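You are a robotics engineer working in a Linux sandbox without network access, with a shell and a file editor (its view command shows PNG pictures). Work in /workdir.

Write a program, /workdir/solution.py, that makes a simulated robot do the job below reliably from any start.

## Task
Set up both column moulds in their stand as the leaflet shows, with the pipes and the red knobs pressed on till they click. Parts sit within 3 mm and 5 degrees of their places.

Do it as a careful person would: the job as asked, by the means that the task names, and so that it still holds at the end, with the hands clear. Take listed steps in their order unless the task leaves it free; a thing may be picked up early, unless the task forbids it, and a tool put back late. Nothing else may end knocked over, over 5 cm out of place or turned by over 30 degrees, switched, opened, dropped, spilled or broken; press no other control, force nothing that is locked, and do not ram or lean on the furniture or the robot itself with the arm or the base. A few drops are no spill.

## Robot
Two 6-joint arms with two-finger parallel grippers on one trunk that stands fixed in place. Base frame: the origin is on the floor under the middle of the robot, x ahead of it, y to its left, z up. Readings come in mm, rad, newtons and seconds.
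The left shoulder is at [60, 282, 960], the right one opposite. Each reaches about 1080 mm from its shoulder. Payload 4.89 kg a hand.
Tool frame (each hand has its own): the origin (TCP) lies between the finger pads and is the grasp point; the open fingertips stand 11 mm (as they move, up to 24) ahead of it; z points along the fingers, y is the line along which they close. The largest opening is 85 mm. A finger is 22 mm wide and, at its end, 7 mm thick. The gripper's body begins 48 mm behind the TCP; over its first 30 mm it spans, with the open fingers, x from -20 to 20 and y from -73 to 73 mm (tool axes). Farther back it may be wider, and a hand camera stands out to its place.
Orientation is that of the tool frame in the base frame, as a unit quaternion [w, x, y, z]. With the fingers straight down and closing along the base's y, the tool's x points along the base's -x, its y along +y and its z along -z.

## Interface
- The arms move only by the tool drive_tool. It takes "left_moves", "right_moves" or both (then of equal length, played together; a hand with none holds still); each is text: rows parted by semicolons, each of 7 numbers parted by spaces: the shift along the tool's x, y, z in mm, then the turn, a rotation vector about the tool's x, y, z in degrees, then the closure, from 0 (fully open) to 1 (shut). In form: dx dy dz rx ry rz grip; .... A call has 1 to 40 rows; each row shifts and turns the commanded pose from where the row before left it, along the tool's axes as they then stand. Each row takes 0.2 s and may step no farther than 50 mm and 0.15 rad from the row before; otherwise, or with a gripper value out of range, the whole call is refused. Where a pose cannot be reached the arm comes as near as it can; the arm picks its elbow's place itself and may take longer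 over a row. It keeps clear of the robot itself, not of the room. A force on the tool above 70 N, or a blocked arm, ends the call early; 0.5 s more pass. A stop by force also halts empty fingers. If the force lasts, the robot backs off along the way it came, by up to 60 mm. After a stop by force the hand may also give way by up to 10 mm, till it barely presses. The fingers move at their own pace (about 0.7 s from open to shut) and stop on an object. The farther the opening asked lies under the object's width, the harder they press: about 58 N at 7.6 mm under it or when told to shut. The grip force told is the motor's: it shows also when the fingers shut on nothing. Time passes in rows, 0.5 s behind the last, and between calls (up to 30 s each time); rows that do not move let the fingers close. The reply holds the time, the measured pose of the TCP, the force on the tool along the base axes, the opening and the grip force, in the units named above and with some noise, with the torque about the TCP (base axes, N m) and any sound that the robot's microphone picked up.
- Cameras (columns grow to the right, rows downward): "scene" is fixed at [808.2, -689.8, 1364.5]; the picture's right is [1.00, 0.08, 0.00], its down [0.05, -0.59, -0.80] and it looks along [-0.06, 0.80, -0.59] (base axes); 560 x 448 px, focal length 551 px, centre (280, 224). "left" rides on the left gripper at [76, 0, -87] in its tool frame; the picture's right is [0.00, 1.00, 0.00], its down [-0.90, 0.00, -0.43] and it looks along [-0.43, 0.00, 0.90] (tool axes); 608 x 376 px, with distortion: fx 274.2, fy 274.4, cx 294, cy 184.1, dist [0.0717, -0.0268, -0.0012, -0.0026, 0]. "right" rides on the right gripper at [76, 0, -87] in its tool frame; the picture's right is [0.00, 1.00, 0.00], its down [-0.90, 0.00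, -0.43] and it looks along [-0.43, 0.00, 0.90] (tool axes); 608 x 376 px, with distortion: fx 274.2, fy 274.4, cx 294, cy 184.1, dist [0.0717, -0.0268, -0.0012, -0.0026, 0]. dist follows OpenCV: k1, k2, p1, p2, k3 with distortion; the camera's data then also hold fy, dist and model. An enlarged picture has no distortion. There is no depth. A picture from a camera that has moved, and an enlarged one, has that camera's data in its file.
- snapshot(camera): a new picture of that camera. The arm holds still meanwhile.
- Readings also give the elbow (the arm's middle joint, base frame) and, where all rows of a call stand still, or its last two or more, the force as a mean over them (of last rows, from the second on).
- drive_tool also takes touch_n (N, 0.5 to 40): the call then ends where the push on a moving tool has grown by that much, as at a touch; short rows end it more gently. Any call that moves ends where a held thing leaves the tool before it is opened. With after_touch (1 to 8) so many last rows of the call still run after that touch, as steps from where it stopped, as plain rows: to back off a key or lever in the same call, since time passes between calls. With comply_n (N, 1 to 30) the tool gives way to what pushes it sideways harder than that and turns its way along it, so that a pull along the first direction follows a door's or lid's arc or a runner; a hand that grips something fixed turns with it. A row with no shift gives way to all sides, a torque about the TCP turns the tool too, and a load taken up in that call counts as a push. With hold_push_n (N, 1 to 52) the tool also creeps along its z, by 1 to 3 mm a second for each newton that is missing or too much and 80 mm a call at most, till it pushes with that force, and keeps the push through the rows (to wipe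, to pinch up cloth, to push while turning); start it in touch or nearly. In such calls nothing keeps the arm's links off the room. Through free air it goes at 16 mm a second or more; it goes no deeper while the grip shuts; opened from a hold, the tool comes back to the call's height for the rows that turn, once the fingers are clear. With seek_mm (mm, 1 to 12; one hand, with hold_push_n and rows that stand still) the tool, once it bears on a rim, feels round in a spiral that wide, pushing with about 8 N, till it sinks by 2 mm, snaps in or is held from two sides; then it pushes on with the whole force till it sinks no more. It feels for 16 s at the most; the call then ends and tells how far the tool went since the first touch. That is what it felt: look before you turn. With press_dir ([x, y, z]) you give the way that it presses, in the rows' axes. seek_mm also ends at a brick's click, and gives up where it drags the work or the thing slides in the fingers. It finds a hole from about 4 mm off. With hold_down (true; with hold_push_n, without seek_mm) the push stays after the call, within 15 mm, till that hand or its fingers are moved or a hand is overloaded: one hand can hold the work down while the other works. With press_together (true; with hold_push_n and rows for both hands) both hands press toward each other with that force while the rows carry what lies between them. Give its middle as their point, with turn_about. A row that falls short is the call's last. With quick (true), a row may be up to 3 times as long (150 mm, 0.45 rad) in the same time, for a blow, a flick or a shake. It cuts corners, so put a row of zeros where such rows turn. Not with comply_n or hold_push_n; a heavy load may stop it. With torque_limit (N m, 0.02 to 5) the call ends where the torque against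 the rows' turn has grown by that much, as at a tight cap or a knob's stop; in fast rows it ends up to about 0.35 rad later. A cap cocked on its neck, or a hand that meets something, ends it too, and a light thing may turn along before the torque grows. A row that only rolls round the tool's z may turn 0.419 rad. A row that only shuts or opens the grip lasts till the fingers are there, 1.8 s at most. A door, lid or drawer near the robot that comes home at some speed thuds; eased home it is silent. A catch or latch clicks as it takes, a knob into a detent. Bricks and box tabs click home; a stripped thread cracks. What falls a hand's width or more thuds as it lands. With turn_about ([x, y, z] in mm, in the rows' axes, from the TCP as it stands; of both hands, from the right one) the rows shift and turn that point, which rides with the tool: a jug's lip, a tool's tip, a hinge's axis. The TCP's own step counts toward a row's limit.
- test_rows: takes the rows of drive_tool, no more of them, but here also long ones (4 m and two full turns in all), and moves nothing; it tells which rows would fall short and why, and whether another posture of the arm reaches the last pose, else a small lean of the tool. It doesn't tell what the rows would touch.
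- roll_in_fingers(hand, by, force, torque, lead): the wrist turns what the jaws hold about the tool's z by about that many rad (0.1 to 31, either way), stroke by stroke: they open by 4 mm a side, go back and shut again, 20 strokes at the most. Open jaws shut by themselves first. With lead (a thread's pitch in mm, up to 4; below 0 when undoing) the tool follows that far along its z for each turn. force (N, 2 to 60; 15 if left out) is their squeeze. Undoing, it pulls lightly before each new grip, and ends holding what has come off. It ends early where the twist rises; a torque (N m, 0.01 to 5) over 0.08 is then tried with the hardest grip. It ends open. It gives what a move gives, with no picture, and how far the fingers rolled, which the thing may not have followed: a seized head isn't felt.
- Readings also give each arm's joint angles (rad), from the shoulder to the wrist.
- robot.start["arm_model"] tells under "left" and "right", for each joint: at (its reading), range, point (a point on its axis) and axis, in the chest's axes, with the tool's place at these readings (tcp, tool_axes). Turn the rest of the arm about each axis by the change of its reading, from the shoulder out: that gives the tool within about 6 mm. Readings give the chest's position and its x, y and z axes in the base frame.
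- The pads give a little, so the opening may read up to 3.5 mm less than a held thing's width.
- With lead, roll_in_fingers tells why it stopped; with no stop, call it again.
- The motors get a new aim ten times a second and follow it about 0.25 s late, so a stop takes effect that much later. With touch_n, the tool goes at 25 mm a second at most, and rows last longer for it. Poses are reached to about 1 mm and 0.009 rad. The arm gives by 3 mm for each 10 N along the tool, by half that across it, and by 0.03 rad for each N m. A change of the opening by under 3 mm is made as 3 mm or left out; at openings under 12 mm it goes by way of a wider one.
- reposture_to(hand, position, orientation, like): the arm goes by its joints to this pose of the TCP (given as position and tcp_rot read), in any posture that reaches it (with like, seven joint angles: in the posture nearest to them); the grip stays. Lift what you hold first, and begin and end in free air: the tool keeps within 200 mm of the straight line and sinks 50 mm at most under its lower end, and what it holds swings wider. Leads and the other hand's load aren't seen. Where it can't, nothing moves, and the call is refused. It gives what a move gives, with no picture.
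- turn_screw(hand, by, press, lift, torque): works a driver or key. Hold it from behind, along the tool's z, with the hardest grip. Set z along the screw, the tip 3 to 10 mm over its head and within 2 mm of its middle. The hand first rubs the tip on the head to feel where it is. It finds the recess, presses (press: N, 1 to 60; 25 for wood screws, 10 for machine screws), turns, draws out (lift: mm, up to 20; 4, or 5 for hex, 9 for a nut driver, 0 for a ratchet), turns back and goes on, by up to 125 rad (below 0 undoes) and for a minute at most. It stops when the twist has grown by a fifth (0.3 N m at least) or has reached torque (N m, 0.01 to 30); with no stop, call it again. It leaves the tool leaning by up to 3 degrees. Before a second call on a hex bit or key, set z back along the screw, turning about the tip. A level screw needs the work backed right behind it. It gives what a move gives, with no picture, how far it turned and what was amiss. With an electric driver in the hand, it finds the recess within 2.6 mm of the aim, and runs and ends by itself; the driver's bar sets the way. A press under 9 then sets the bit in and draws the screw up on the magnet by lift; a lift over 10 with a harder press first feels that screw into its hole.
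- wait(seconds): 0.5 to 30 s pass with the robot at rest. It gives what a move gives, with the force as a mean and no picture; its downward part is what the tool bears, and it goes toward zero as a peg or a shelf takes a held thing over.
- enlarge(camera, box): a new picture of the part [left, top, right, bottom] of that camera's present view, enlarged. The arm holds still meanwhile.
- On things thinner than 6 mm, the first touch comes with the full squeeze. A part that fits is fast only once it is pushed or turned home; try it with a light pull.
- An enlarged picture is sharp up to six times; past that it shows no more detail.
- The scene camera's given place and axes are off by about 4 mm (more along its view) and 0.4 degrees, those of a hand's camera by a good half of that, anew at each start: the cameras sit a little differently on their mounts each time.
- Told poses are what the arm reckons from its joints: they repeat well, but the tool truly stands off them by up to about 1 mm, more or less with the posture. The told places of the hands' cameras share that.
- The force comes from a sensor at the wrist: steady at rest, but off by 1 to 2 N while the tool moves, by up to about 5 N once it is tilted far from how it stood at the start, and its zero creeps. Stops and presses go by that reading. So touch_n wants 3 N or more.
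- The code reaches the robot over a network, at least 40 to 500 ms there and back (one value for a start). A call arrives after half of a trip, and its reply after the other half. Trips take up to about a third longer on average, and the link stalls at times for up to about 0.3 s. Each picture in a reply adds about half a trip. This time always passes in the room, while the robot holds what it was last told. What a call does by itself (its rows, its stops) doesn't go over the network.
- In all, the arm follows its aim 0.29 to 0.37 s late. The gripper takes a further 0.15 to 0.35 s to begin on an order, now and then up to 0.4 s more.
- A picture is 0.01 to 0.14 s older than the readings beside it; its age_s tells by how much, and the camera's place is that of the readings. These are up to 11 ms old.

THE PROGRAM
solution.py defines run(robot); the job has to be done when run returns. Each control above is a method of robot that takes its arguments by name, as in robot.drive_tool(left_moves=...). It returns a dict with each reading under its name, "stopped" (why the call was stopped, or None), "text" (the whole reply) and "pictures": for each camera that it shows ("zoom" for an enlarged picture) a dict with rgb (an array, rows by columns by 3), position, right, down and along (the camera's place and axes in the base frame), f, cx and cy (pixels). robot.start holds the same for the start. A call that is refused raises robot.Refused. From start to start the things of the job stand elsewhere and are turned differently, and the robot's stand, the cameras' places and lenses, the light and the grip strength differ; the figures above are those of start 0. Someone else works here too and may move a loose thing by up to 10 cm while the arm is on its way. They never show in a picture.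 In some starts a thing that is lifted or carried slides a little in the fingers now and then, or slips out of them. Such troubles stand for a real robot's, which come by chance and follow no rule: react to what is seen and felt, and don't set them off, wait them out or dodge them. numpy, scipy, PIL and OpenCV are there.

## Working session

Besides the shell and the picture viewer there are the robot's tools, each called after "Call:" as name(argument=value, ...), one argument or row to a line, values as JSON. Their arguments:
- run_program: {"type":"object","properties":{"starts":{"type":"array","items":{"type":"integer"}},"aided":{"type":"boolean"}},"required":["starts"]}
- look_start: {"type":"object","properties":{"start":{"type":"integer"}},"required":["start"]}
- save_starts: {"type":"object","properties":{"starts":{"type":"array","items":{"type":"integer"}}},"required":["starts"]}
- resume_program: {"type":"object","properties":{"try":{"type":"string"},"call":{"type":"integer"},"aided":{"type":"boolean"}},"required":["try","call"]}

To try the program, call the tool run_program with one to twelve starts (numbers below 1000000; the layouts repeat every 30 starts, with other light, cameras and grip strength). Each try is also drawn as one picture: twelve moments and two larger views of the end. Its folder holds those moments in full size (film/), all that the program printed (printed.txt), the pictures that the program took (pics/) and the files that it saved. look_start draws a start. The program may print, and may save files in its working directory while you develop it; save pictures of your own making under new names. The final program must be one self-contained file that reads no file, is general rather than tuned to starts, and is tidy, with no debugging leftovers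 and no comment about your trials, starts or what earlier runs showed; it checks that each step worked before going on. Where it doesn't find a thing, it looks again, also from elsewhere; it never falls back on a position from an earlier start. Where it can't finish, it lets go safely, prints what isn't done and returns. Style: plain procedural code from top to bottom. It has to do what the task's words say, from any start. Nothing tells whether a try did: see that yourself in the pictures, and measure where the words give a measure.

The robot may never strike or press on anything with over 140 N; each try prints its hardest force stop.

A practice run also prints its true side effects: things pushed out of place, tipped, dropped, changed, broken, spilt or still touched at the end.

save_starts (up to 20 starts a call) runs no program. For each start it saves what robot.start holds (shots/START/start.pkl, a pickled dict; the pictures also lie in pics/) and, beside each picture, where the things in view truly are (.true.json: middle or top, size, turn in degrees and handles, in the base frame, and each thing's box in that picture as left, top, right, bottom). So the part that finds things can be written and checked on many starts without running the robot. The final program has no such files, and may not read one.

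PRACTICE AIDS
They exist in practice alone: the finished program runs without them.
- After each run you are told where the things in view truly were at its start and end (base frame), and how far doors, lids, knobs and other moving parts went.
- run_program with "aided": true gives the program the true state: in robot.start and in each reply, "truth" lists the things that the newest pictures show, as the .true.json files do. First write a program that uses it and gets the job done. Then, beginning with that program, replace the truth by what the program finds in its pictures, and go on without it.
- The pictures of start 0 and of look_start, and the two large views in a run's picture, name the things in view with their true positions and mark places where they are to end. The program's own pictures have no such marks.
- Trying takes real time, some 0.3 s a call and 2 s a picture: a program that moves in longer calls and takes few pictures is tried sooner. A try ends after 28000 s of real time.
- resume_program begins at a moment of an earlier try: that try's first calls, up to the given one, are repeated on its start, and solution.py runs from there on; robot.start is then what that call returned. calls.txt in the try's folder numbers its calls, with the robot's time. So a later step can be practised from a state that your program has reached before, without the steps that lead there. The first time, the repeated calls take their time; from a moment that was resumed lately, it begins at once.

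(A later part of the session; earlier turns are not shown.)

```bash
cd /workdir && cat src/d_plan.py
```

```text
# ---------------------------------------------------------------- what stands where

def hole(column):
    return to_base(state["stand"], [(column - 0.5) * HOLE_APART, 0, 0])


def seat(kind, column):
    return hole(column) + SEAT[kind] * UP, np.eye(3)


def fitted(kind, column):
    """A part in a mould is kept in the stand's frame, since it moves with the stand."""
    return chained(state["stand"], state["fitted"][kind, column])


def fitted_parts(but=None):
    return [(kind, fitted(kind, column)) for kind, column in state["fitted"] if (kind, column) != but]


def lacking(kind):
    """The moulds that have no such part yet, the farther one first."""
    return [column for column in sorted((0, 1), key=lambda column: -hole(column)[0]) if (kind, column) not in state["fitted"]]


def part_cloud(kind, slack=0.0):
    rings = []
    for low, high in zip(PROFILE[kind], PROFILE[kind][1:]):
        count = int(np.hypot(*np.subtract(high, low)) / 6) + 1
        for radius, height in np.linspace(low, high, count, endpoint=False):
            rings.append(circle(max(radius - slack, 0), int(radius * 1.2) + 1) + height * UP)
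    return np.vstack(rings)


def sheet(corner, first, second, spacing):
    a, b = np.meshgrid(*(np.linspace(0, 1, int(np.linalg.norm(side) / spacing) + 2) for side in (first, second)))
    return corner + np.outer(a, first) + np.outer(b, second)


def obstacles(but=None, slack=0.0):
    """Points on all that the hand must not meet. With slack, loose parts are thinner and bare wood lower."""
    clouds = [state["boards"] - 2 * slack * UP] + [to_base(pose, part_cloud(kind)) for kind, pose in fitted_parts()]
    clouds += [to_base(pose, part_cloud(kind, slack)) for kind in ORDER for pose in state["loose"][kind] if pose is not but]
    if state["stand"] is not None:
        x, y = np.add(STAND_HALF, 5)
        clouds.append(to_base(state["stand"], sheet([-x, -y, -1.5], [2 * x, 0, 0], [0, 2 * y, 0], 6)))
    if state["leaflet"] is not None:
        ridge = 2 * LEAFLET_HALF[0] * (turn([0, -np.radians(LEAFLET_SLOPE), 0])[:, 0]) + 6 * UP
        half = LEAFLET_HALF[1] + 4
        for foot in (np.array([-4.0, 0, 0]), np.array([LEAFLET_DEPTH + 4, 0, 0])):
            clouds.append(to_base(state["leaflet"], sheet(foot - [0, half, 0], ridge - foot, [0, 2 * half, 0], 10)))
    return np.vstack(clouds)


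def blocked(hand, pose, width, cloud, margin, held=None):
    """Whether a tool pose is out of reach, or the arm, the hand or a held (kind, pose) would meet something."""
    arm = posture(hand, pose)
    if arm is None or abs(arm[1]) > ROLL_LIMIT:
        return True
    spheres, boxes = arm[0], gripper_boxes(width)
    ends = to_base(pose, corners(boxes))
    if ends[:2, :, 2].min() < state["table"] + 1.2 or ends[4:, :, 2].min() < state["table"] + BOARD + 6:
        return True
    body = np.vstack([ends.reshape(-1, 3), spheres[:3, :3] - np.outer(spheres[:3, 3], [1, 0, 0])])
    if ((body[:, 0] < TRUNK_FRONT) & (abs(body[:, 1]) < TRUNK_HALF_WIDTH)).any():
        return True
    for *centre, radius in spheres[spheres[:, 2] - spheres[:, 3] < cloud[:, 2].max(initial=state["table"]) + 20]:
        if centre[2] - radius < state["table"] + 20 or (((cloud - centre) ** 2).sum(1) < (radius + 12) ** 2).any():
            return True
    near = to_local(pose, cloud[((cloud - pose[0]) ** 2).sum(1) < 260 ** 2])
    at_hand = near[(abs(near[:, 0]) < 125) & (abs(near[:, 1]) < 100) & (near[:, 2] < 45)][:, None]
    room = margin + 4.0 * (np.arange(len(boxes)) > 3)[:, None]
    if ((at_hand > boxes[:, 0] - room) & (at_hand < boxes[:, 1] + room)).all(2).any():
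        return True
    if held is None:
        return False
    local = to_local(held[1], near)
    return lowest(held[0], chained(pose, held[1])) < state["table"] + BOARD + margin or any(
        ((np.hypot(local[:, 0], local[:, 1]) < radius + margin) & (abs(local[:, 2] - (low + high) / 2) < (high - low) / 2 + margin)).any()
        for radius, low, high in CORES[held[0]])


# ---------------------------------------------------------------- planning

def leg_is_free(hand, a, b, width, cloud, held):
    poses = [a] + steps_between(a, b, 16.0, 0.1)
    if any(blocked(hand, pose, width, cloud, 10.0, held) for pose in poses[1:]):
        return False
    rolls = [arm[1] for pose in poses if (arm := posture(hand, pose))]
    return np.abs(np.diff(rolls)).max(initial=0) < 90


def route(hand, start, goal, width, cloud, held=None):
    """Poses that lead to a goal: straight there, or up, across as low as is free, and down."""
    if leg_is_free(hand, start, goal, width, cloud, held):
        return [goal]
    rolls = [arm[1] for pose in (start, goal) if (arm := posture(hand, pose))] or [0.0]
    middle = np.maximum((start[0] + goal[0]) / 2, [380, -1000, 0])
    wanted = min((fingers_down(yaw) for yaw in range(0, 360, 15)),
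                 key=lambda rotation: abs((posture(hand, (middle, rotation)) or (0, 999))[1] - np.mean(rolls)))
    for height in min(start[0][2], goal[0][2]) + np.array([0, 30, 60, 90, 130, 170, 220, 280, 340]):
        up, down = (at_height(pose, max(height, pose[0][2])) for pose in (start, goal))
        for via in ([], [at_height((middle, wanted), max(up[0][2], down[0][2]))]):
            path = [up] + via + [down]
            if all(leg_is_free(hand, a, b, width, cloud, held) for a, b in zip(path, path[1:])):
                return path + [goal]
    return None


def viewpoints(hand, target, distance, asides, yaw=0.0, tilt=0.0):
    """Sets of free tool poses, side by side, that look at a target about as asked; the nearest to that first."""
    cloud, ahead = obstacles(), heading_of(target - state["shoulder"][hand] * [1, 0.3, 1])
    changes = [(abs(more_yaw) / 30 + abs(more_tilt) / 12 + farther / 40, more_yaw, more_tilt, farther)
               for more_yaw in range(-150, 181, 30) for more_tilt in (0, 13, -13, 26, -26) for farther in (0, 50, 110, 200)]
    for _, more_yaw, more_tilt, farther in sorted(changes):
        rotation = fingers_down(ahead + yaw + more_yaw, tilt + more_tilt)
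        middle = target - rotation @ ((distance + farther) * AIM + CAMERA_AT)
        poses = [(middle + aside * rotation[:, 1], rotation) for aside in asides]
        if not any(blocked(hand, pose, FULL_OPENING, cloud, 15.0) for pose in poses):
            yield poses


def grasps(kind, part):
    """Ways to grip a part across its axis, the best first; after setbacks, the order is varied."""
    axis, found = part[1][:, 2], []
    chance = RANDOM.uniform(0, max(state["setbacks"] - 1, 0), 360)
    ends = [(part[0], axis)] + [(to_base(part, LENGTH[kind] * UP), -axis)] * (kind == "pipe")
    for foot, axis in ends:
        frame = foot, spin(heading_of(axis)) @ turn([0, np.radians(angle(axis, UP)), 0])
        for slant in range(-140, 141, 5):
            for around in range(0, 360, 15):
                rotation = frame[1] @ state["turns"][around, slant]
                lean, sideways = np.degrees(np.arccos(np.clip(-rotation[2, 2], -1, 1))), abs(rotation[2, 1])
                if lean > 56 or sideways > 0.45:
                    continue
                cost = (lean / 25) ** 2 + (slant / 25) ** 2 + 4 * sideways + 2 * max(-rotation[2, 0], 0) + chance[around]
                for rank, (height, reach) in enumerate(GRIPS[kind]):
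                    pose = to_base(frame, height * UP) + (reach - tip_lead(WIDTH[kind])) * rotation[:, 2], rotation
                    for hand in HANDS:
                        outward = unit(level(foot - state["shoulder"][hand]))
                        effort = apart(foot, state["shoulder"][hand]) / 150 + 0.5 * rotation[:, 0] @ outward
                        found.append((cost + 1.5 * rank + effort, hand, pose, frame, (hand, slant, rank)))
    return sorted(found, key=lambda grasp: grasp[0])


def wide_enough(hand, kind, pose, cloud, gaps):
    """The widest opening, with one of these gaps at each pad, at which the hand is free in a pose; or None."""
    if not blocked(hand, pose, WIDTH[kind], cloud, 2.0):
        for gap in gaps:
            if not blocked(hand, pose, WIDTH[kind] + 2 * gap, cloud, 2.0):
                return WIDTH[kind] + 2 * gap
    return None


def placing(hand, kind, held, goal, cloud, hover):
    """The tool's pose and opening for letting a held part go at a goal, turned about the vertical as suits."""
    options = []
    for yaw in range(0, 360, 15):
        part = moved(kind, goal, np.array([0, 0, 0, 0, 0, np.radians(yaw)]))
        pose = chained(part, inverse(held))
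        if arm := posture(hand, pose):
            options.append((abs(arm[1]) / 90 + 3 * sideways_share(hand, pose), yaw, pose))
    for gaps in ([9.0], [6.0, 4.0]):
        for _, _, pose in sorted(options, key=lambda option: option[:2]):
            width = wide_enough(hand, kind, pose, cloud, gaps)
            if width and not blocked(hand, shifted(pose, hover * UP), width, cloud, 4.0):
                yield pose, width


def sideways_share(hand, pose):
    """Near 1 where the fingers point across the arm's plane, which is where the wrist locks."""
    return float(pose[1][:, 2] @ np.cross(UP, unit(level(pose[0] - state["shoulder"][hand])))) ** 2


def hover_height(kind):
    """How far over its seat a held part waits, so that the camera sees past it to where it goes."""
    return {"cup": 110.0, "pipe": 60.0, "rod": 160.0, "lid": 150.0, "knob": 62.0}[kind]


def free_spots(kind):
    """Places on the bare mat where a part can be put down, the roomiest and handiest first."""
    spots, chosen = state["mat"], []
    room = cKDTree(level(obstacles())).query(level(spots))[0]
    cost = 0.12 * apart(spots, 0.6 * state["stand"][0] + [160, 0, 0]) - np.minimum(room, 130) + np.maximum(330 - spots[:, 0], 0)
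    for index in np.argsort(cost):
        if room[index] > max(RADIUS[kind], LENGTH[kind] / 2) + 25 and all(apart(spots[index], spot) > 90 for spot in chosen):
            chosen.append(spots[index])
    return chosen[:6]


def resting_goals(kind):
    """Sets of poses in which a part can be put down to be gripped anew: upright, lying, upside down."""
    spots, sets = free_spots(kind), []
    for tilt in {"rod": (0, 97), "pipe": (0, 90)}.get(kind, (0, 90, 180)):
        rotation = turn([0, np.radians(tilt), 0])
        goals = [(level(spot - rotation[:, 2] * LENGTH[kind] / 2), rotation) for spot in spots]
        sets.append([at_height(goal, state["table"] + 2 - lowest(kind, goal)) for goal in goals])
    return sets if spots else []


def can_be_raised(kind, part, cloud):
    """Whether a hand could come at a lying part from the side of its top, so as to stand it up."""
    pose = to_base(part, LENGTH[kind] * UP) + 30 * UP, fingers_down(heading_of(part[1][:, 2]), 45)
    return not all(blocked(hand, pose, FULL_OPENING, cloud, 12.0) for hand in HANDS)


def put_plans(hand, kind, held, goals, hover, cloud):
    """Ways to put a held part at one of some goals with the tool level from side to side and not too slanted."""
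    for goal in goals:
        lying = abs(goal[1][2, 2]) < 0.9
        for roll in range(0, 360, 15):
            rolled = goal[0], goal[1] @ spin(roll)
            rotation = rolled[1] @ held[1].T
            if abs(rotation[2, 1]) < 0.14 and -rotation[2, 2] > 0.5:
                for pose, width in placing(hand, kind, held, rolled, cloud, hover):
                    if not lying or can_be_raised(kind, chained(pose, held), cloud):
                        yield pose, width
                if not lying:
                    break


def plans(kind, part, goals, hover, slack):
    """Ways to take a part and bring it to one of some goals, the best first."""
    cloud, puts, own = obstacles(part, slack), {}, part_cloud(kind)
    for cost, hand, pose, frame, hold in grasps(kind, part):
        held = relative(pose, frame)
        if puts.get(hold, True) is None or not (width := wide_enough(hand, kind, pose, cloud, (9.0, 6.0, 4.0))):
            continue
        if any(blocked(hand, shifted(pose, -back * pose[1][:, 2]), width, cloud, 2.0) for back in (15, 30, APPROACH)):
            continue
        if hold not in puts:
            palm, points = gripper_boxes(WIDTH[kind])[8:], to_base(held, own)[:, None]
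            fouls = ((points > palm[:, 0] - 5) & (points < palm[:, 1] + 5)).all(2).any()
            puts[hold] = None if fouls else next(put_plans(hand, kind, held, goals, hover, cloud), None)
        if puts[hold]:
            yield {"cost": cost, "hand": hand, "kind": kind, "part": part, "grasp": pose, "width": width, "held": held,
                   "put": puts[hold][0], "release": puts[hold][1], "hover": hover}
```

```bash
cd /workdir && sed -n 1,300p src/e_job.py
```

```text
# ---------------------------------------------------------------- going and looking

def travel(hand, goal, held=None, but=None):
    path = route(hand, state["aim"][hand], goal, opening(hand), obstacles(but), held)
    return path is not None and reaches(hand, path) and drive(hand, path, 26.0 if held else 42.0) is None


def parking(hand):
    return np.array([420.0, SIDE[hand] * 520, PARK_HEIGHT]), fingers_down()


def park(hand):
    if np.linalg.norm(tool(hand)[0] - parking(hand)[0]) > 30 and not travel(hand, parking(hand)):
        rise(hand, PARK_HEIGHT)
        drive(hand, [parking(hand)])


def hands_for(point):
    return sorted(HANDS, key=lambda hand: apart(point, state["shoulder"][hand]))


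def views_of(hands, target, distance, asides, radii, yaw=0.0, tilt=0.0, pans=(0,)):
    """Enlarged views of a target, so many mm wide round it, from places side by side."""
    for hand in hands:
        for poses, _ in zip(viewpoints(hand, target, distance, asides, yaw, tilt), range(6)):
            park(OTHER[hand])
            set_opening(hand, FULL_OPENING)
            views = []
            for pose in sorted(poses, key=lambda pose: apart(pose[0], tool(hand)[0])):
                if not travel(hand, pose):
                    break
                views += [look(hand, target + pan * pose[1][:, 1], radius) for radius in radii for pan in pans]
            else:
                return views
    return []


def remember(kind, found, views):
    """Put newly seen parts on the map, in place of those that are no longer where they were."""
    old = [pose for pose in state["loose"][kind] if not any(overlapping(kind, pose, new) for new in found)]
    old.sort(key=lambda pose: sum(in_sight(view, middle_of(kind, pose)[None])[0] for view in views))
    state["loose"][kind] = (found + old)[:2 - sum(other == kind for other, _ in state["fitted"])]


def cells(views, kind, height, middle, half, cell, clearance):
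    """The points of a level plane that look like a kind of surface for so many mm all round."""
    like, eyes, corner = ground_map(views, kind, height, middle, half, cell)
    inner = cv2.distanceTransform(((like > 0.5) & (eyes > 0.5)).astype(np.uint8), cv2.DIST_L2, 3) * cell > clearance
    rows, columns = np.nonzero(inner)
    return corner + cell * np.stack([columns, rows, 0 * rows], 1)


def overview(middle):
    """High views of the table round a point, from both hands."""
    views = []
    for hand in HANDS:
        own = []
        for ahead, aside in ((-80, 270), (180, 270), (180, 70), (-80, 70)):
            target = middle + [ahead, SIDE[hand] * aside, 0]
            own += views_of([hand], target, 540, [0], [205], pans=(200, -200))
        if own and hand not in state["judged"]:
            state["cast"][hand] = colour_cast(own)
            state["judged"].add(hand)
        views += own
    return views


def touch(hands, point, width, cloud, yaws=range(0, 360, 15)):
    """Lower the fingertips, or the palm of the wide open hand, gently onto a point. Returns the hand if it touched."""
    goal = point + (PALM_LEAD if width == FULL_OPENING else tip_lead(width)) * UP
    clear = point[2] + tip_lead(width) + 40
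    for hand in hands:
        poses = [(goal, fingers_down(yaw)) for yaw in yaws]
        poses = [pose for pose in poses if not any(blocked(hand, shifted(pose, up * UP), width, cloud, 2.0) for up in (4, 30))]
        for pose in sorted(poses, key=lambda pose: angle(pose[1][:, 0], tool(hand)[1][:, 0]))[:4]:
            park(OTHER[hand])
            if travel(hand, at_height(pose, clear)):
                set_opening(hand, width)
                if settle(hand, shifted(pose, 16 * UP)) and drive(hand, [shifted(pose, -10 * UP)], step=1.2, touch_n=5):
                    return hand
                rise(hand, clear + 10)
                return None
    return None


def find_things():
    """Put the stand, the leaflet and the parts on the map. Returns the views that show them."""
    scene = state["robot"].start["pictures"]["scene"]
    middle = scene["position"] + np.asarray(scene["along"]) * (NOMINAL_TABLE - scene["position"][2]) / scene["along"][2]
    views = []
    for shift in ([0, 0, 0], [200, 0, 0], [0, 250, 0], [0, -250, 0]):
        views += overview(np.clip(middle + shift, [360, -250, 0], [750, 250, 2000]))
        state["stand"] = find_stand(views, middle, 600)
        if state["stand"] is not None:
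            break
    else:
        return []
    state["leaflet"] = find_leaflet(views) or find_leaflet(views + overview(state["stand"][0] + [120, 0, 0]))
    for kind in ORDER:
        remember(kind, find_parts(kind, views, state["stand"][0], 640), views)
    return views


def gauge(views):
    """Learn the table's height by touching the stand, then how the cameras sit. False if the stand has moved."""
    hand = touch(hands_for(state["stand"][0]), state["stand"][0], 3.0, obstacles())
    if hand is None:
        return False
    state["stand"] = at_height(state["stand"], tool(hand)[0][2] - tip_lead(3.0))
    state["table"] = state["stand"][0][2] - STAND_TOP
    rise(hand, tool(hand)[0][2] + 60)
    agreed = True
    for hand in HANDS[::-1]:
        near = views_of([hand], state["stand"][0], 330, [-110, 110], [105])
        for yaw, tilt in ((-70, -5), (0, 25), (70, -5)):
            near += views_of([hand], state["stand"][0], 200, [0], [90], yaw, tilt)
        agreed &= calibrate(hand, [view for view in views if view["hand"] == hand], near)
    return agreed


def get_bearings():
    """Map the table and calibrate on the stand; begin anew if the two don't agree."""
    for _ in range(4):
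        state.update(table=NOMINAL_TABLE, mount={hand: np.zeros(6) for hand in HANDS})
        views = find_things()
        if not views:
            return False
        if gauge(views):
            break
    state["mat"] = cells(views, "mat", state["table"], state["stand"][0], 480, 10, 40)
    pipes = [middle_of("pipe", pipe) for pipe in state["loose"]["pipe"]]
    state["pipe board"] = find_board(views, np.mean(pipes, 0)) if pipes else None
    return True


def floors_near(kind, point):
    """The heights at which a part may have come to rest round a point."""
    ledges = LEDGES[kind] if apart(point, state["stand"][0]) < 220 else ()
    return [state["table"] + BOARD / 2] + [state["stand"][0][2] + ledge for ledge in ledges]


def survey(kind, target, aslant):
    """Look closely round a point, bring the map up to date, and return the parts of a kind seen there."""
    close = {"rod": 110, "pipe": 85}.get(kind, RADIUS[kind] + 25)
    yaw, tilt = RANDOM.uniform([-70, -20], [70, 0]) * aslant
    views = views_of(hands_for(target), target, 340, [-90, 90], [135, close], yaw, tilt)
    wanted = []
    if views:
        for other in ORDER[ORDER.index(kind):]:
            found = find_parts(other, views, target, 220, floors_near(kind, target) if other == kind else None)
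            remember(other, found, views)
            wanted += [pose for pose in found if other == kind and any(pose is known for known in state["loose"][kind])]
        state["boards"] = cells(views, "wood", state["table"] + BOARD, target, 110, 4, 0) - 1.0 * UP
    return wanted


def examine(kind, part):
    """A part's pose as close views show it now, or None if it is not near where the map has it."""
    for _ in range(3):
        target = middle_of(kind, part)
        found = survey(kind, target, state["setbacks"] % 2) or survey(kind, target, True)
        if not found:
            return None
        part = min(found, key=lambda pose: apart(middle_of(kind, pose), target))
        if np.linalg.norm(middle_of(kind, part) - target) < 22:
            break
    return part


def search_table(kind):
    """Look all over the table, outward from where such a part was last known, till one turns up."""
    last = middle_of(kind, state["loose"][kind][0]) if state["loose"][kind] else state["stand"][0]
    spots = [np.array([x, y, state["table"]]) for x in range(280, 1000, 200) for y in range(-520, 700, 240)]
    for spot in [state["stand"][0] + 50 * UP] + sorted(spots, key=lambda spot: apart(spot, last))[:18]:
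        views = views_of(hands_for(spot), spot, 440, [-100, 100], [170], RANDOM.uniform(-45, 45))
        if views and any(examine(kind, part) for part in find_parts(kind, views, spot, 280, floors_near(kind, spot))):
            return True
    return False


def track_stand(views, covers):
    """Bring the stand's pose up to date; False if it is not near where it was."""
    pose, support = fit("stand", state["stand"], views, freedom([3, 3, 0.3], [0, 0, 1.5]), 5, covers)
    if support > 0.4:
        state["stand"] = pose
    return support > 0.4


def refind_stand(hands):
    for distance in (440, 560):
        views = views_of(hands, state["stand"][0], distance, [-90, 90], [0.4 * distance])
        pose = find_stand(views, state["stand"][0], 220) if views else None
        if pose is not None:
            flipped = pose[1][:, 0] @ state["stand"][1][:, 0] < 0
            state["stand"] = at_height((pose[0], pose[1] @ spin(180 * flipped)), state["stand"][0][2])
            return True
    return False


def track_part(kind, column, views, covers, play):
    spread = freedom([play, play, 0.3], [0.5, 0.5, 0.1])
    pose, support = fit(kind, fitted(kind, column), views, spread, 3, fitted_parts((kind, column)) + covers)
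    if support > 0.5:
        state["fitted"][kind, column] = relative(state["stand"], pose)
    return support > 0.5


def is_seated(hand, kind, column):
    """Look whether a part sits in its place in a mould, and note it on the map either way."""
    state["fitted"][kind, column] = relative(state["stand"], seat(kind, column))
    for yaw in (0, 60, -60):
        top = seat(kind, column)[0] + (LENGTH[kind] - 10) * UP
        views = views_of([hand, OTHER[hand]], top, 270, [-90, 90], [140, 55], yaw)
        if not views or not track_stand(views[::2], fitted_parts()):
            refind_stand([hand, OTHER[hand]])
            continue
        close, covers = views[1::2], fitted_parts((kind, column))
        pose, support = fit(kind, seat(kind, column), close, freedom([2, 2, 3], [3, 3, 0.1]), 6, covers)
        off = middle_of(kind, pose) - middle_of(kind, seat(kind, column))
        if kind in ("cup", "lid") and turned_over(kind, pose, close, covers)[0] > merit(kind, pose, close, covers):
            continue
        if support > 0.4 and np.hypot(*off[:2]) < 3.5 and abs(off[2]) < 3 and angle(pose[1][:, 2], UP) < 4:
            state["fitted"][kind, column] = relative(state["stand"], pose)
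            if kind == "lid":
                track_part("rod", column, close, [], 2.0)
            return True
    del state["fitted"][kind, column]
    return False


# ---------------------------------------------------------------- handling

def choose(kind, part, goals, hover, slack):
    """The best plan for a part that the arm can really follow."""
    for plan, _ in zip(plans(kind, part, goals, hover, slack), range(12)):
        hand, grasp, cloud = plan["hand"], plan["grasp"], obstacles(part, slack)
        before = shifted(grasp, -APPROACH * grasp[1][:, 2])
        there = route(hand, state["aim"][hand], before, plan["width"], obstacles())
        onward = route(hand, grasp, shifted(plan["put"], hover * UP), WIDTH[kind], cloud, (kind, plan["held"]))
        park(OTHER[hand])
        if there and onward and reaches(hand, there + [grasp] + onward + [plan["put"]]):
            return plan
    return None


def holding(hand, kind):
    return WIDTH[kind] - min(4.5, WIDTH[kind] / 2) < opening(hand) < WIDTH[kind] + 3


def back_off(hand, width):
    """Open the fingers and lift them clear of what they held."""
    set_opening(hand, width)
    rise(hand, tool(hand)[0][2] + 70)


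def pick(plan):
    hand, kind, part, grasp = plan["hand"], plan["kind"], plan["part"], plan["grasp"]
    if not travel(hand, shifted(grasp, -APPROACH * grasp[1][:, 2])):
        return False
    view = look(hand, middle_of(kind, part), RADIUS[kind] + LENGTH[kind] / 3 + 20)
    seen, support = fit(kind, part, [view], freedom([3, 3, 0.4], [0.3, 0.3, 0.3]), 6)
    shift = level(seen[0] - part[0])
    if (support < 0.5 and merit(kind, seen, [view]) < SURE[kind] - 0.1) or np.linalg.norm(shift) > 7:
        return False
    set_opening(hand, plan["width"])
    grasp = shifted(grasp, shift)
    drive(hand, [shifted(grasp, -back * grasp[1][:, 2]) for back in (APPROACH - 5, 0)], step=2, touch_n=6)
    if np.linalg.norm(tool(hand)[0] - grasp[0]) < 3.5:
        set_opening(hand, WIDTH[kind] - 9)
        if holding(hand, kind):
            plan["held"] = relative(tool(hand), chained(grasp, plan["held"]))
            plan["held"][0][1] -= to_base(plan["held"], GRIPS[kind][0][0] * UP)[1]
            state["loose"][kind] = [pose for pose in state["loose"][kind] if pose is not part]
            return True
    back_off(hand, plan["width"])
    return False


def lose(plan):
    """Note that the part is no longer in the hand, but somewhere below it."""
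    hand, kind = plan["hand"], plan["kind"]
    below = resting(kind, middle_of(kind, chained(tool(hand), plan["held"])), UP, state["table"])
    state["loose"][kind].insert(0, below)
    back_off(hand, plan["release"])
    return below


def carry(plan):
    """Bring the held part to hover over where it is to be put."""
    hand, kind = plan["hand"], plan["kind"]
    goal = shifted(plan["put"], plan["hover"] * UP)
    for _ in range(2):
        arrived = travel(hand, goal, (kind, plan["held"]))
        if arrived or not holding(hand, kind):
            break
    return arrived and holding(hand, kind)
```

```bash
cd /workdir && sed -n 301,600p src/e_job.py
```

```text
def measure_held(plan):
    """See how the part lies in the fingers now; it may have slid down or swung between the pads."""
    hand, kind = plan["hand"], plan["kind"]
    now, low_part = tool(hand), to_base(plan["held"], min(LENGTH[kind] / 2, 40) * UP)
    views = [look(hand, to_base(now, low_part), RADIUS[kind] + min(LENGTH[kind] / 4, 20) + 8)]
    spread = freedom([3, 1.2, 4], [0.7, 4, 0.7], now[1])
    for swings in ((0,), (12, -12, 25, -25)):
        fits = []
        for degrees in swings:
            pose = chained((now[0], now[1] @ turn([0, np.radians(degrees), 0])), plan["held"])
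            for slide in range(0, min(int(LENGTH[kind] / 2), 45), 8):
                seen = fit(kind, shifted(pose, -slide * UP), views, spread * (2 if degrees else 1), 5)[0]
                fits.append((merit(kind, seen, views) - 0.03 * (slide > 0), seen))
        value, seen = max(fits, key=lambda found: found[0])
        if value > SURE[kind]:
            plan["held"] = relative(now, seen)
            return True
    return False


def upright_at(plan, foot):
    """The tool's pose in which the held part stands upright with its foot at a point."""
    rotation = tool(plan["hand"])[1]
    rotation = swing(rotation @ plan["held"][1][:, 2], UP) @ rotation
    return foot - rotation @ plan["held"][0], rotation


def way_in(kind, column):
    """The points that a part's foot passes, from just over the opening down to a little under its seat."""
    centre = hole(column)
    for under in TAKEN_BY[kind][:1]:
        centre = to_base(fitted(under, column), LENGTH[under] * UP)
    bottom = level(centre) + seat(kind, column)[0][2] * UP
    points = [bottom + (ENTRY[kind] + 5) * UP, bottom - 3 * UP]
    if kind == "lid":
        tip = to_base(fitted("rod", column), LENGTH["rod"] * UP)
        points = [tip + 5 * UP, tip - 14 * UP] + points
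    return points


def insert(plan, column):
    """Lower the held part into its mould, after a look at both. True once it is in and let go."""
    hand, kind, heard = plan["hand"], plan["kind"], state["clicks"]
    for attempt, nudge in enumerate(((0, 0), (0, 0), (1.2, 0), (-1.2, 0), (0, 1.2), (0, -1.2))):
        if not carry(plan):
            return False
        wide, close = look(hand, state["stand"][0], 120), look(hand, way_in(kind, column)[0], RADIUS[kind] + 18)
        measure_held(plan)
        covers = [(kind, chained(tool(hand), plan["held"]))]
        seen = [track_stand([wide, close], covers + fitted_parts())]
        seen += [track_part(under, column, [close], covers, 0.8) for under in TAKEN_BY[kind]]
        if not any(seen[1:] if attempt and TAKEN_BY[kind] else seen):
            return False
        aside = level(tool(hand)[1][:, 1])
        path = [upright_at(plan, foot + nudge[0] * np.cross(aside, UP) + nudge[1] * aside) for foot in way_in(kind, column)]
        plan["put"] = shifted(path[-1], 3 * UP)
        above = [at_height(path[0], max(tool(hand)[0][2], path[0][0][2] + 8)), shifted(path[0], 8 * UP)]
        if not drive(hand, above, step=4, touch_n=6) and settle(hand, path[0]):
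            drive(hand, path[1:], step=1.5, touch_n=4)
        if not holding(hand, kind):
            return False
        if state["clicks"] > heard or tool(hand)[0][2] - plan["put"][0][2] < min(ENTRY[kind] / 2, 12):
            back_off(hand, plan["release"])
            return True
        rise(hand, plan["put"][0][2] + plan["hover"])
    return False


def put_down(plan):
    """Carry the held part over its spot on the mat and set it down there. False if it didn't get there."""
    hand, kind = plan["hand"], plan["kind"]
    if not carry(plan):
        return False
    spot = chained(plan["put"], plan["held"])
    if measure_held(plan) and spot[1][2, 2] > 0.99:
        plan["put"] = upright_at(plan, spot[0])
        drive(hand, [at_height(plan["put"], max(tool(hand)[0][2], plan["put"][0][2] + 12))], step=4, touch_n=6)
    lower(plan)
    return True


def lower(plan):
    """Lower the held part till it rests on something, and let it go."""
    hand, kind = plan["hand"], plan["kind"]
    drop = lowest(kind, chained(tool(hand), plan["held"])) - state["table"] + 8
    drive(hand, [shifted(state["aim"][hand], -drop * UP)], step=1.5, touch_n=4)
    state["loose"][kind].insert(0, chained(tool(hand), plan["held"]))
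    back_off(hand, plan["release"])


def give_up(plan):
    """Get a part that could not be placed out of the hand: onto free mat, or else straight down."""
    hand, kind = plan["hand"], plan["kind"]
    puts = (put for goals in resting_goals(kind) for put in put_plans(hand, kind, plan["held"], goals, PUT_HOVER, obstacles()))
    for (plan["put"], plan["release"]), _ in zip(puts, range(6)):
        plan["hover"] = PUT_HOVER
        if put_down(plan):
            return
        if not holding(hand, kind):
            lose(plan)
            return
    lower(plan)


def press(hand, kind, column, forces):
    """Push a part home from above, harder each time, till a click is heard."""
    heard, cloud = state["clicks"], obstacles()
    top = level(way_in(kind, column)[-1]) + (seat(kind, column)[0][2] + LENGTH[kind]) * UP
    state["fitted"][kind, column] = relative(state["stand"], seat(kind, column))
    if hand := touch([hand, OTHER[hand]], top, PRESS_OPENING[kind], cloud):
        for force in forces:
            if state["clicks"] > heard or stand_still(hand, 8, hold_push_n=force, hold_down=True):
                break
        state["aim"][hand] = tool(hand)[0], state["aim"][hand][1]
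        rise(hand, top[2] + 75)
    del state["fitted"][kind, column]


def roll_clear(kind, part):
    """Roll a lying part under the fingertips, a little way off what it rests against."""
    if kind == "rod" or abs(part[1][2, 2]) > 0.4:
        return False
    _, low, high = CORES[kind][-1]
    middle, cloud = to_base(part, (low + high) / 2 * UP), obstacles(part)
    walls, across = cKDTree(cloud[cloud[:, 2] > lowest(kind, part) + 5]), unit(np.cross(part[1][:, 2], UP))
    away = max((across, -across), key=lambda way: walls.query(middle + 30 * way)[0])
    for behind in (7, 0):
        top = middle + RADIUS[kind] * UP - behind * away
        if hand := touch(hands_for(top), top, 3.0, cloud, heading_of(away) + np.array([0, 180, 15, -15, 165, 195])):
            drive(hand, [shifted(state["aim"][hand], 2 * (behind + 8) * away)], step=2, hold_push_n=4)
            state["aim"][hand] = tool(hand)
            rise(hand, top[2] + 90)
            return True
    return False


def plan_for(kind, part, column):
    """A part's way: into the mould if a grip allows it, else onto the mat to be gripped anew."""
    for slack in (0.0, 5.0):
        if plan := choose(kind, part, [seat(kind, column)], hover_height(kind), slack):
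            return dict(plan, direct=True)
        for goals in resting_goals(kind):
            if plan := choose(kind, part, goals, PUT_HOVER, slack):
                return dict(plan, direct=False)
    return None


def next_plan(kind, column):
    """Look at the loose parts of a kind till one has a plan. Failing that, free one or search for one."""
    stuck = None
    for part in sorted(state["loose"][kind], key=lambda part: ease(kind, part, column)):
        if part := examine(kind, part):
            if plan := plan_for(kind, part, column):
                return plan
            stuck = part
    if not (stuck and roll_clear(kind, stuck)) and not search_table(kind):
        state["setbacks"] += 3
    return None


def ease(kind, part, column):
    return next(plans(kind, part, [seat(kind, column)], hover_height(kind), 0.0), {"cost": 99.0})["cost"]


def secure(hand, kind, column, heard):
    """Press home a part that has been put in, and see that it is seated; if not, it counts as loose again."""
    for again in (False, True):
        if kind in CLICKING and state["clicks"] == heard:
            press(hand, kind, column, PRESS_FORCES)
        elif again and kind != "rod":
            press(hand, kind, column, PRESS_FORCES[:1])
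        seated, clicked = is_seated(hand, kind, column), state["clicks"] > heard
        if seated and (clicked or kind not in CLICKING):
            return
        state["fitted"].pop((kind, column), None)
    if seated or (clicked and kind in CLICKING):
        state["fitted"][kind, column] = relative(state["stand"], seat(kind, column))
        state["doubts"].append(f"the {kind} of mould {column + 1} " + ("did not click" if seated else "was not seen in place"))
    else:
        state["loose"][kind].insert(0, seat(kind, column))


def recover(plan, column, heard):
    """After a part was dropped or would not go in: free the hand and see what is in the moulds now."""
    hand, kind = plan["hand"], plan["kind"]
    if holding(hand, kind):
        give_up(plan)
        refind_stand(hands_for(state["stand"][0]))
        if kind == "pipe" and not is_seated(hand, "cup", column):
            state["loose"]["cup"].append(seat("cup", column))
        return
    below = lose(plan)
    column = min(lacking(kind), key=lambda column: apart(below[0], hole(column)))
    if apart(below[0], hole(column)) < 90 and (state["clicks"] > heard or is_seated(hand, kind, column)):
        state["loose"][kind] = [pose for pose in state["loose"][kind] if pose is not below]
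        state["fitted"].pop((kind, column), None)
        secure(hand, kind, column, heard)


def fit_one(kind, column):
    """One try at getting a part into a mould, or a step toward that."""
    plan = next_plan(kind, column)
    if plan is None or not pick(plan):
        state["setbacks"] += 1
        return
    heard, state["setbacks"] = state["clicks"], 0
    if plan["direct"] and insert(plan, column):
        secure(plan["hand"], kind, column, heard)
    elif plan["direct"] or not put_down(plan):
        recover(plan, column, heard)


def teeters(pipe):
    """Whether a pipe lies along the very edge of its board, from where it could roll away."""
    if state["pipe board"] is None:
        return False
    middle, axis = to_local(state["pipe board"], middle_of("pipe", pipe)), pipe[1][:, 2] @ state["pipe board"][1]
    along_edge = (abs(abs(middle) - BOARD_HALF) < 11) & (abs(axis) < 0.6)
    on_board = abs(middle[:2]).max() < BOARD_HALF + 11 and middle[2] > RADIUS["pipe"] - 6
    return on_board and abs(axis[2]) < 0.07 and along_edge[:2].any()


def steady_pipes():
    """Stand a teetering pipe up on the mat before the work begins beside it."""
    for pipe in list(state["loose"]["pipe"]):
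        pipe = examine("pipe", pipe)
        if pipe is not None and teeters(pipe):
            plan = next(filter(None, (choose("pipe", pipe, goals, PUT_HOVER, 0.0) for goals in resting_goals("pipe"))), None)
            if plan and pick(plan) and not put_down(plan):
                if holding(plan["hand"], "pipe"):
                    give_up(plan)
                else:
                    lose(plan)


def build():
    """Fit the parts in the leaflet's order, till none lacks or no way is left."""
    for _ in range(60):
        kind = next((kind for kind in ORDER if lacking(kind)), None)
        if kind is None or state["setbacks"] >= 8:
            return
        fit_one(kind, lacking(kind)[0])


def let_go(hand):
    """Set down whatever a hand still holds, straight below it."""
    state["aim"][hand] = tool(hand)
    if opening(hand) > state["asked"][hand] + 2:
        drive(hand, [at_height(tool(hand), state["table"] + 25)], step=2, touch_n=4)
        back_off(hand, opening(hand) + 12)


def run(robot):
    state.update(robot=robot, reading=robot.start, clicks=0, table=NOMINAL_TABLE, stand=None, leaflet=None, fitted={},
                 loose={kind: [] for kind in ORDER}, boards=np.zeros((0, 3)), judged=set(), doubts=[], setbacks=0)
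    state["turns"] = {(around, slant): fingers_down(around, slant) for around in range(0, 360, 15) for slant in range(-140, 141, 5)}
    for key in ("aim", "asked", "cast", "shoulder"):
        state[key] = {}
    for hand in HANDS:
        state["aim"][hand], state["asked"][hand], state["cast"][hand] = tool(hand), FULL_OPENING, 0.0
        state["shoulder"][hand] = np.add(robot.start["chest position"], robot.start["arm_model"][hand]["point"][0])

    try:
        for hand in HANDS:
            rise(hand, PARK_HEIGHT)
        for hand in HANDS:
            park(hand)
        if get_bearings():
            steady_pipes()
            build()
    except robot.Refused as refusal:
        print("The robot refused a call:", refusal)
    for hand in HANDS:
        let_go(hand)
        park(hand)

    undone = [f"{kind} of mould {column + 1}" for kind in ORDER for column in (0, 1) if (kind, column) not in state["fitted"]]
    if undone:
        print("Not done:", ", ".join(undone))
    elif state["doubts"]:
        print("All parts are in, but", " and ".join(state["doubts"]))
    else:
        print("Both moulds are set up.")
```

```bash
cd /workdir && ls runs | tail -20 && ls runs/026_start93 && wc runs/026_start93/trace.txt && tail -120 runs/026_start93/trace.txt | cut -c1-260
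```

```text
023_start66
023_start70
023_start71
024_start62
025_start43
025_start62
025_start73
025_start74
025_start75
025_start76
025_start78
025_start79
026_start90
026_start91
026_start93
026_start94
026_start95
026_start97
026_start98
026_start99
calls.txt
film
film.png
log.pkl
pics
printed.txt
solution.py
trace.txt
  293  2343 20061 runs/026_start93/trace.txt
762   carry() -> True [0s]
      #59 measure_held lid [v169] at [562.7,37.8,1004.9] d[0.5,0.0,0.1] a1.0 sup 0.85 merit 1.08
      #60 measure_held lid [v169] at [562.7,37.8,1004.9] d[0.5,0.0,8.1] a1.1 sup 0.86 merit 1.09
762   measure_held() -> True [0s]
      #61 track_stand stand [v167,v168] at [510.0,32.1,759.7] d[-0.6,0.2,0.0] a0.0 sup 0.76 merit 0.00
      #62 track_part pipe [v168] at [562.0,37.5,752.4] d[0.8,0.3,-0.1] a0.2 sup 0.75 merit 0.97
      #63 track_part rod [v168] at [563.7,37.9,751.9] d[-0.2,0.0,0.0] a0.1 sup 0.91 merit 0.00
      drive right {'touch_n': 4} at [560.3,36.3,881.7] off [0.1,0.0,4.0] F[1.0, 0.0, 0.6] op 56.1 stopped in row 7 (right hand): the force on the tool changed
785  insert() -> True [1s]
      #64 track_stand stand [v170,v172] at [510.1,31.8,759.6] d[0.1,-0.3,-0.0] a0.0 sup 0.81 merit 0.00
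      #65 is_seated lid [v171,v173] at [562.7,38.1,855.6] d[0.9,0.2,1.0] a0.2 sup 0.90 merit 1.17
      #66 track_part rod [v171,v173] at [563.8,38.1,751.8] d[0.1,0.2,-0.1] a0.1 sup 0.90 merit 0.00
790   is_seated(right,lid,1) -> True [1s]
790  secure(lid,1) -> None [1s]
790 fit_one(lid,1) -> None [12s]
796  survey(lid,[507.2,-41.4,765.9],0) -> [<[510.3,-43.7,768.7] z[-0.05,0.43,-0.9]>] [6s]
796  choose(lid,150.00,0.00) -> None [1s]
796  choose(lid,40.00,0.00) -> None [1s]
796  choose(lid,40.00,0.00) -> None [1s]
796  choose(lid,40.00,0.00) -> None [1s]
796  choose(lid,150.00,5.00) -> None [1s]
796  choose(lid,40.00,5.00) -> None [0s]
796  choose(lid,40.00,5.00) -> None [0s]
796  choose(lid,40.00,5.00) -> None [0s]
796  roll_clear(lid,<[510.3,-43.7,768.7] z[-0.05,0.43,-0.9]>) -> False [0s]
836   survey(lid,[509.1,-41.0,760.2],0) -> [<[510.3,-43.8,768.5] z[-0.05,0.43,-0.9]>] [5s]
836  search_table(lid) -> True [15s]
836 fit_one(lid,0) -> None [27s]
848  survey(lid,[509.9,-40.0,760.4],1) -> [<[510.0,-43.7,768.8] z[-0.05,0.43,-0.9]>] [12s]
848  choose(lid,150.00,0.00) -> None [1s]
848  choose(lid,40.00,0.00) -> None [1s]
848  choose(lid,40.00,0.00) -> None [1s]
848  choose(lid,40.00,0.00) -> None [1s]
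848  choose(lid,150.00,5.00) -> None [0s]
848  choose(lid,40.00,5.00) -> None [0s]
848  choose(lid,40.00,5.00) -> None [0s]
848  choose(lid,40.00,5.00) -> None [1s]
848  roll_clear(lid,<[510.0,-43.7,768.8] z[-0.05,0.43,-0.9]>) -> False [0s]
895   survey(lid,[508.8,-41.1,759.9],1) -> [<[510.4,-43.7,768.1] z[-0.04,0.43,-0.9]>] [5s]
895  search_table(lid) -> True [16s]
895 fit_one(lid,0) -> None [33s]
906  survey(lid,[510.1,-39.9,760.0],0) -> [<[510.3,-44.0,768.4] z[-0.05,0.43,-0.9]>] [6s]
906  choose(lid,150.00,0.00) -> None [0s]
906  choose(lid,40.00,0.00) -> None [0s]
906  choose(lid,40.00,0.00) -> None [1s]
906  choose(lid,40.00,0.00) -> None [1s]
906  choose(lid,150.00,5.00) -> None [1s]
906  choose(lid,40.00,5.00) -> None [1s]
906  choose(lid,40.00,5.00) -> None [1s]
906  choose(lid,40.00,5.00) -> None [1s]
906  roll_clear(lid,<[510.3,-44.0,768.4] z[-0.05,0.43,-0.9]>) -> False [0s]
947   survey(lid,[508.8,-40.9,760.8],0) -> [<[510.3,-43.8,768.2] z[-0.05,0.42,-0.9]>] [5s]
947  search_table(lid) -> True [16s]
947 fit_one(lid,0) -> None [28s]
958  survey(lid,[509.9,-40.0,760.0],1) -> [<[510.2,-44.0,768.9] z[-0.05,0.42,-0.9]>] [4s]
958  choose(lid,150.00,0.00) -> None [1s]
958  choose(lid,40.00,0.00) -> None [1s]
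958  choose(lid,40.00,0.00) -> None [1s]
958  choose(lid,40.00,0.00) -> None [1s]
958  choose(lid,150.00,5.00) -> None [1s]
958  choose(lid,40.00,5.00) -> None [1s]
958  choose(lid,40.00,5.00) -> None [1s]
958  choose(lid,40.00,5.00) -> None [1s]
958  roll_clear(lid,<[510.2,-44.0,768.9] z[-0.05,0.42,-0.9]>) -> False [0s]
998   survey(lid,[508.9,-41.0,759.7],1) -> [<[510.1,-43.9,768.7] z[-0.04,0.43,-0.9]>] [7s]
998  search_table(lid) -> True [18s]
998 fit_one(lid,0) -> None [28s]
1010  survey(lid,[509.7,-40.1,760.6],0) -> [<[510.4,-43.8,768.3] z[-0.05,0.43,-0.9]>] [6s]
1010  choose(lid,150.00,0.00) -> None [1s]
1010  choose(lid,40.00,0.00) -> None [0s]
1010  choose(lid,40.00,0.00) -> None [0s]
1010  choose(lid,40.00,0.00) -> None [0s]
1010  choose(lid,150.00,5.00) -> None [1s]
1010  choose(lid,40.00,5.00) -> None [1s]
1010  choose(lid,40.00,5.00) -> None [1s]
1010  choose(lid,40.00,5.00) -> None [1s]
1010  roll_clear(lid,<[510.4,-43.8,768.3] z[-0.05,0.43,-0.9]>) -> False [0s]
1049   survey(lid,[508.7,-41.0,759.8],0) -> [<[510.6,-43.9,768.1] z[-0.05,0.42,-0.9]>] [6s]
1049  search_table(lid) -> True [15s]
1049 fit_one(lid,0) -> None [26s]
1060  survey(lid,[510.1,-40.1,759.9],1) -> [<[510.4,-43.9,768.5] z[-0.03,0.43,-0.9]>] [6s]
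1060  choose(lid,150.00,0.00) -> None [1s]
1060  choose(lid,40.00,0.00) -> None [1s]
1060  choose(lid,40.00,0.00) -> None [1s]
1060  choose(lid,40.00,0.00) -> None [1s]
1060  choose(lid,150.00,5.00) -> None [0s]
1060  choose(lid,40.00,5.00) -> None [0s]
1060  choose(lid,40.00,5.00) -> None [1s]
1060  choose(lid,40.00,5.00) -> None [1s]
1060  roll_clear(lid,<[510.4,-43.9,768.5] z[-0.03,0.43,-0.9]>) -> False [0s]
1101   survey(lid,[509.0,-40.9,760.3],1) -> [<[510.5,-43.6,768.5] z[-0.07,0.41,-0.91]>] [7s]
1101  search_table(lid) -> True [17s]
1101 fit_one(lid,0) -> None [29s]
1113  survey(lid,[509.9,-40.0,760.3],0) -> [<[510.4,-43.8,768.2] z[-0.05,0.42,-0.9]>] [6s]
1113  choose(lid,150.00,0.00) -> None [1s]
1113  choose(lid,40.00,0.00) -> None [1s]
1113  choose(lid,40.00,0.00) -> None [0s]
1113  choose(lid,40.00,0.00) -> None [0s]
1113  choose(lid,150.00,5.00) -> None [1s]
1113  choose(lid,40.00,5.00) -> None [1s]
1113  choose(lid,40.00,5.00) -> None [1s]
1113  choose(lid,40.00,5.00) -> None [1s]
1113  roll_clear(lid,<[510.4,-43.8,768.2] z[-0.05,0.42,-0.9]>) -> False [0s]
1153   survey(lid,[508.7,-40.7,760.1],0) -> [<[510.3,-43.9,768.8] z[-0.05,0.43,-0.9]>] [7s]
1153  search_table(lid) -> True [17s]
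1153 fit_one(lid,0) -> None [28s]
1165  survey(lid,[509.9,-40.1,760.7],1) -> [<[510.5,-43.9,768.3] z[-0.04,0.42,-0.9]>] [7s]
1165  choose(lid,150.00,0.00) -> None [1s]
1165  choose(lid,40.00,0.00) -> None [0s]
1165  choose(lid,40.00,0.00) -> None [1s]
1165  choose(lid,40.00,0.00) -> None [1s]
1165  choose(lid,150.00,5.00) -> None [1s]
1165  choose(lid,40.00,5.00) -> None [1s]
1165  choose(lid,40.00,5.00) -> None [1s]
1165  choose(lid,40.00,5.00) -> None [1s]
1165  roll_clear(lid,<[510.5,-43.9,768.3] z[-0.04,0.42,-0.9]>) -> False [0s]
1205   survey(lid,[508.8,-41.2,759.6],1) -> [<[510.3,-43.7,768.4] z[-0.04,0.43,-0.9]>] [4s]
1205  search_table(lid) -> True [13s]
1205 fit_one(lid,0) -> None [26s]
Not done: lid of mould 1, knob of mould 1, knob of mould 2
```

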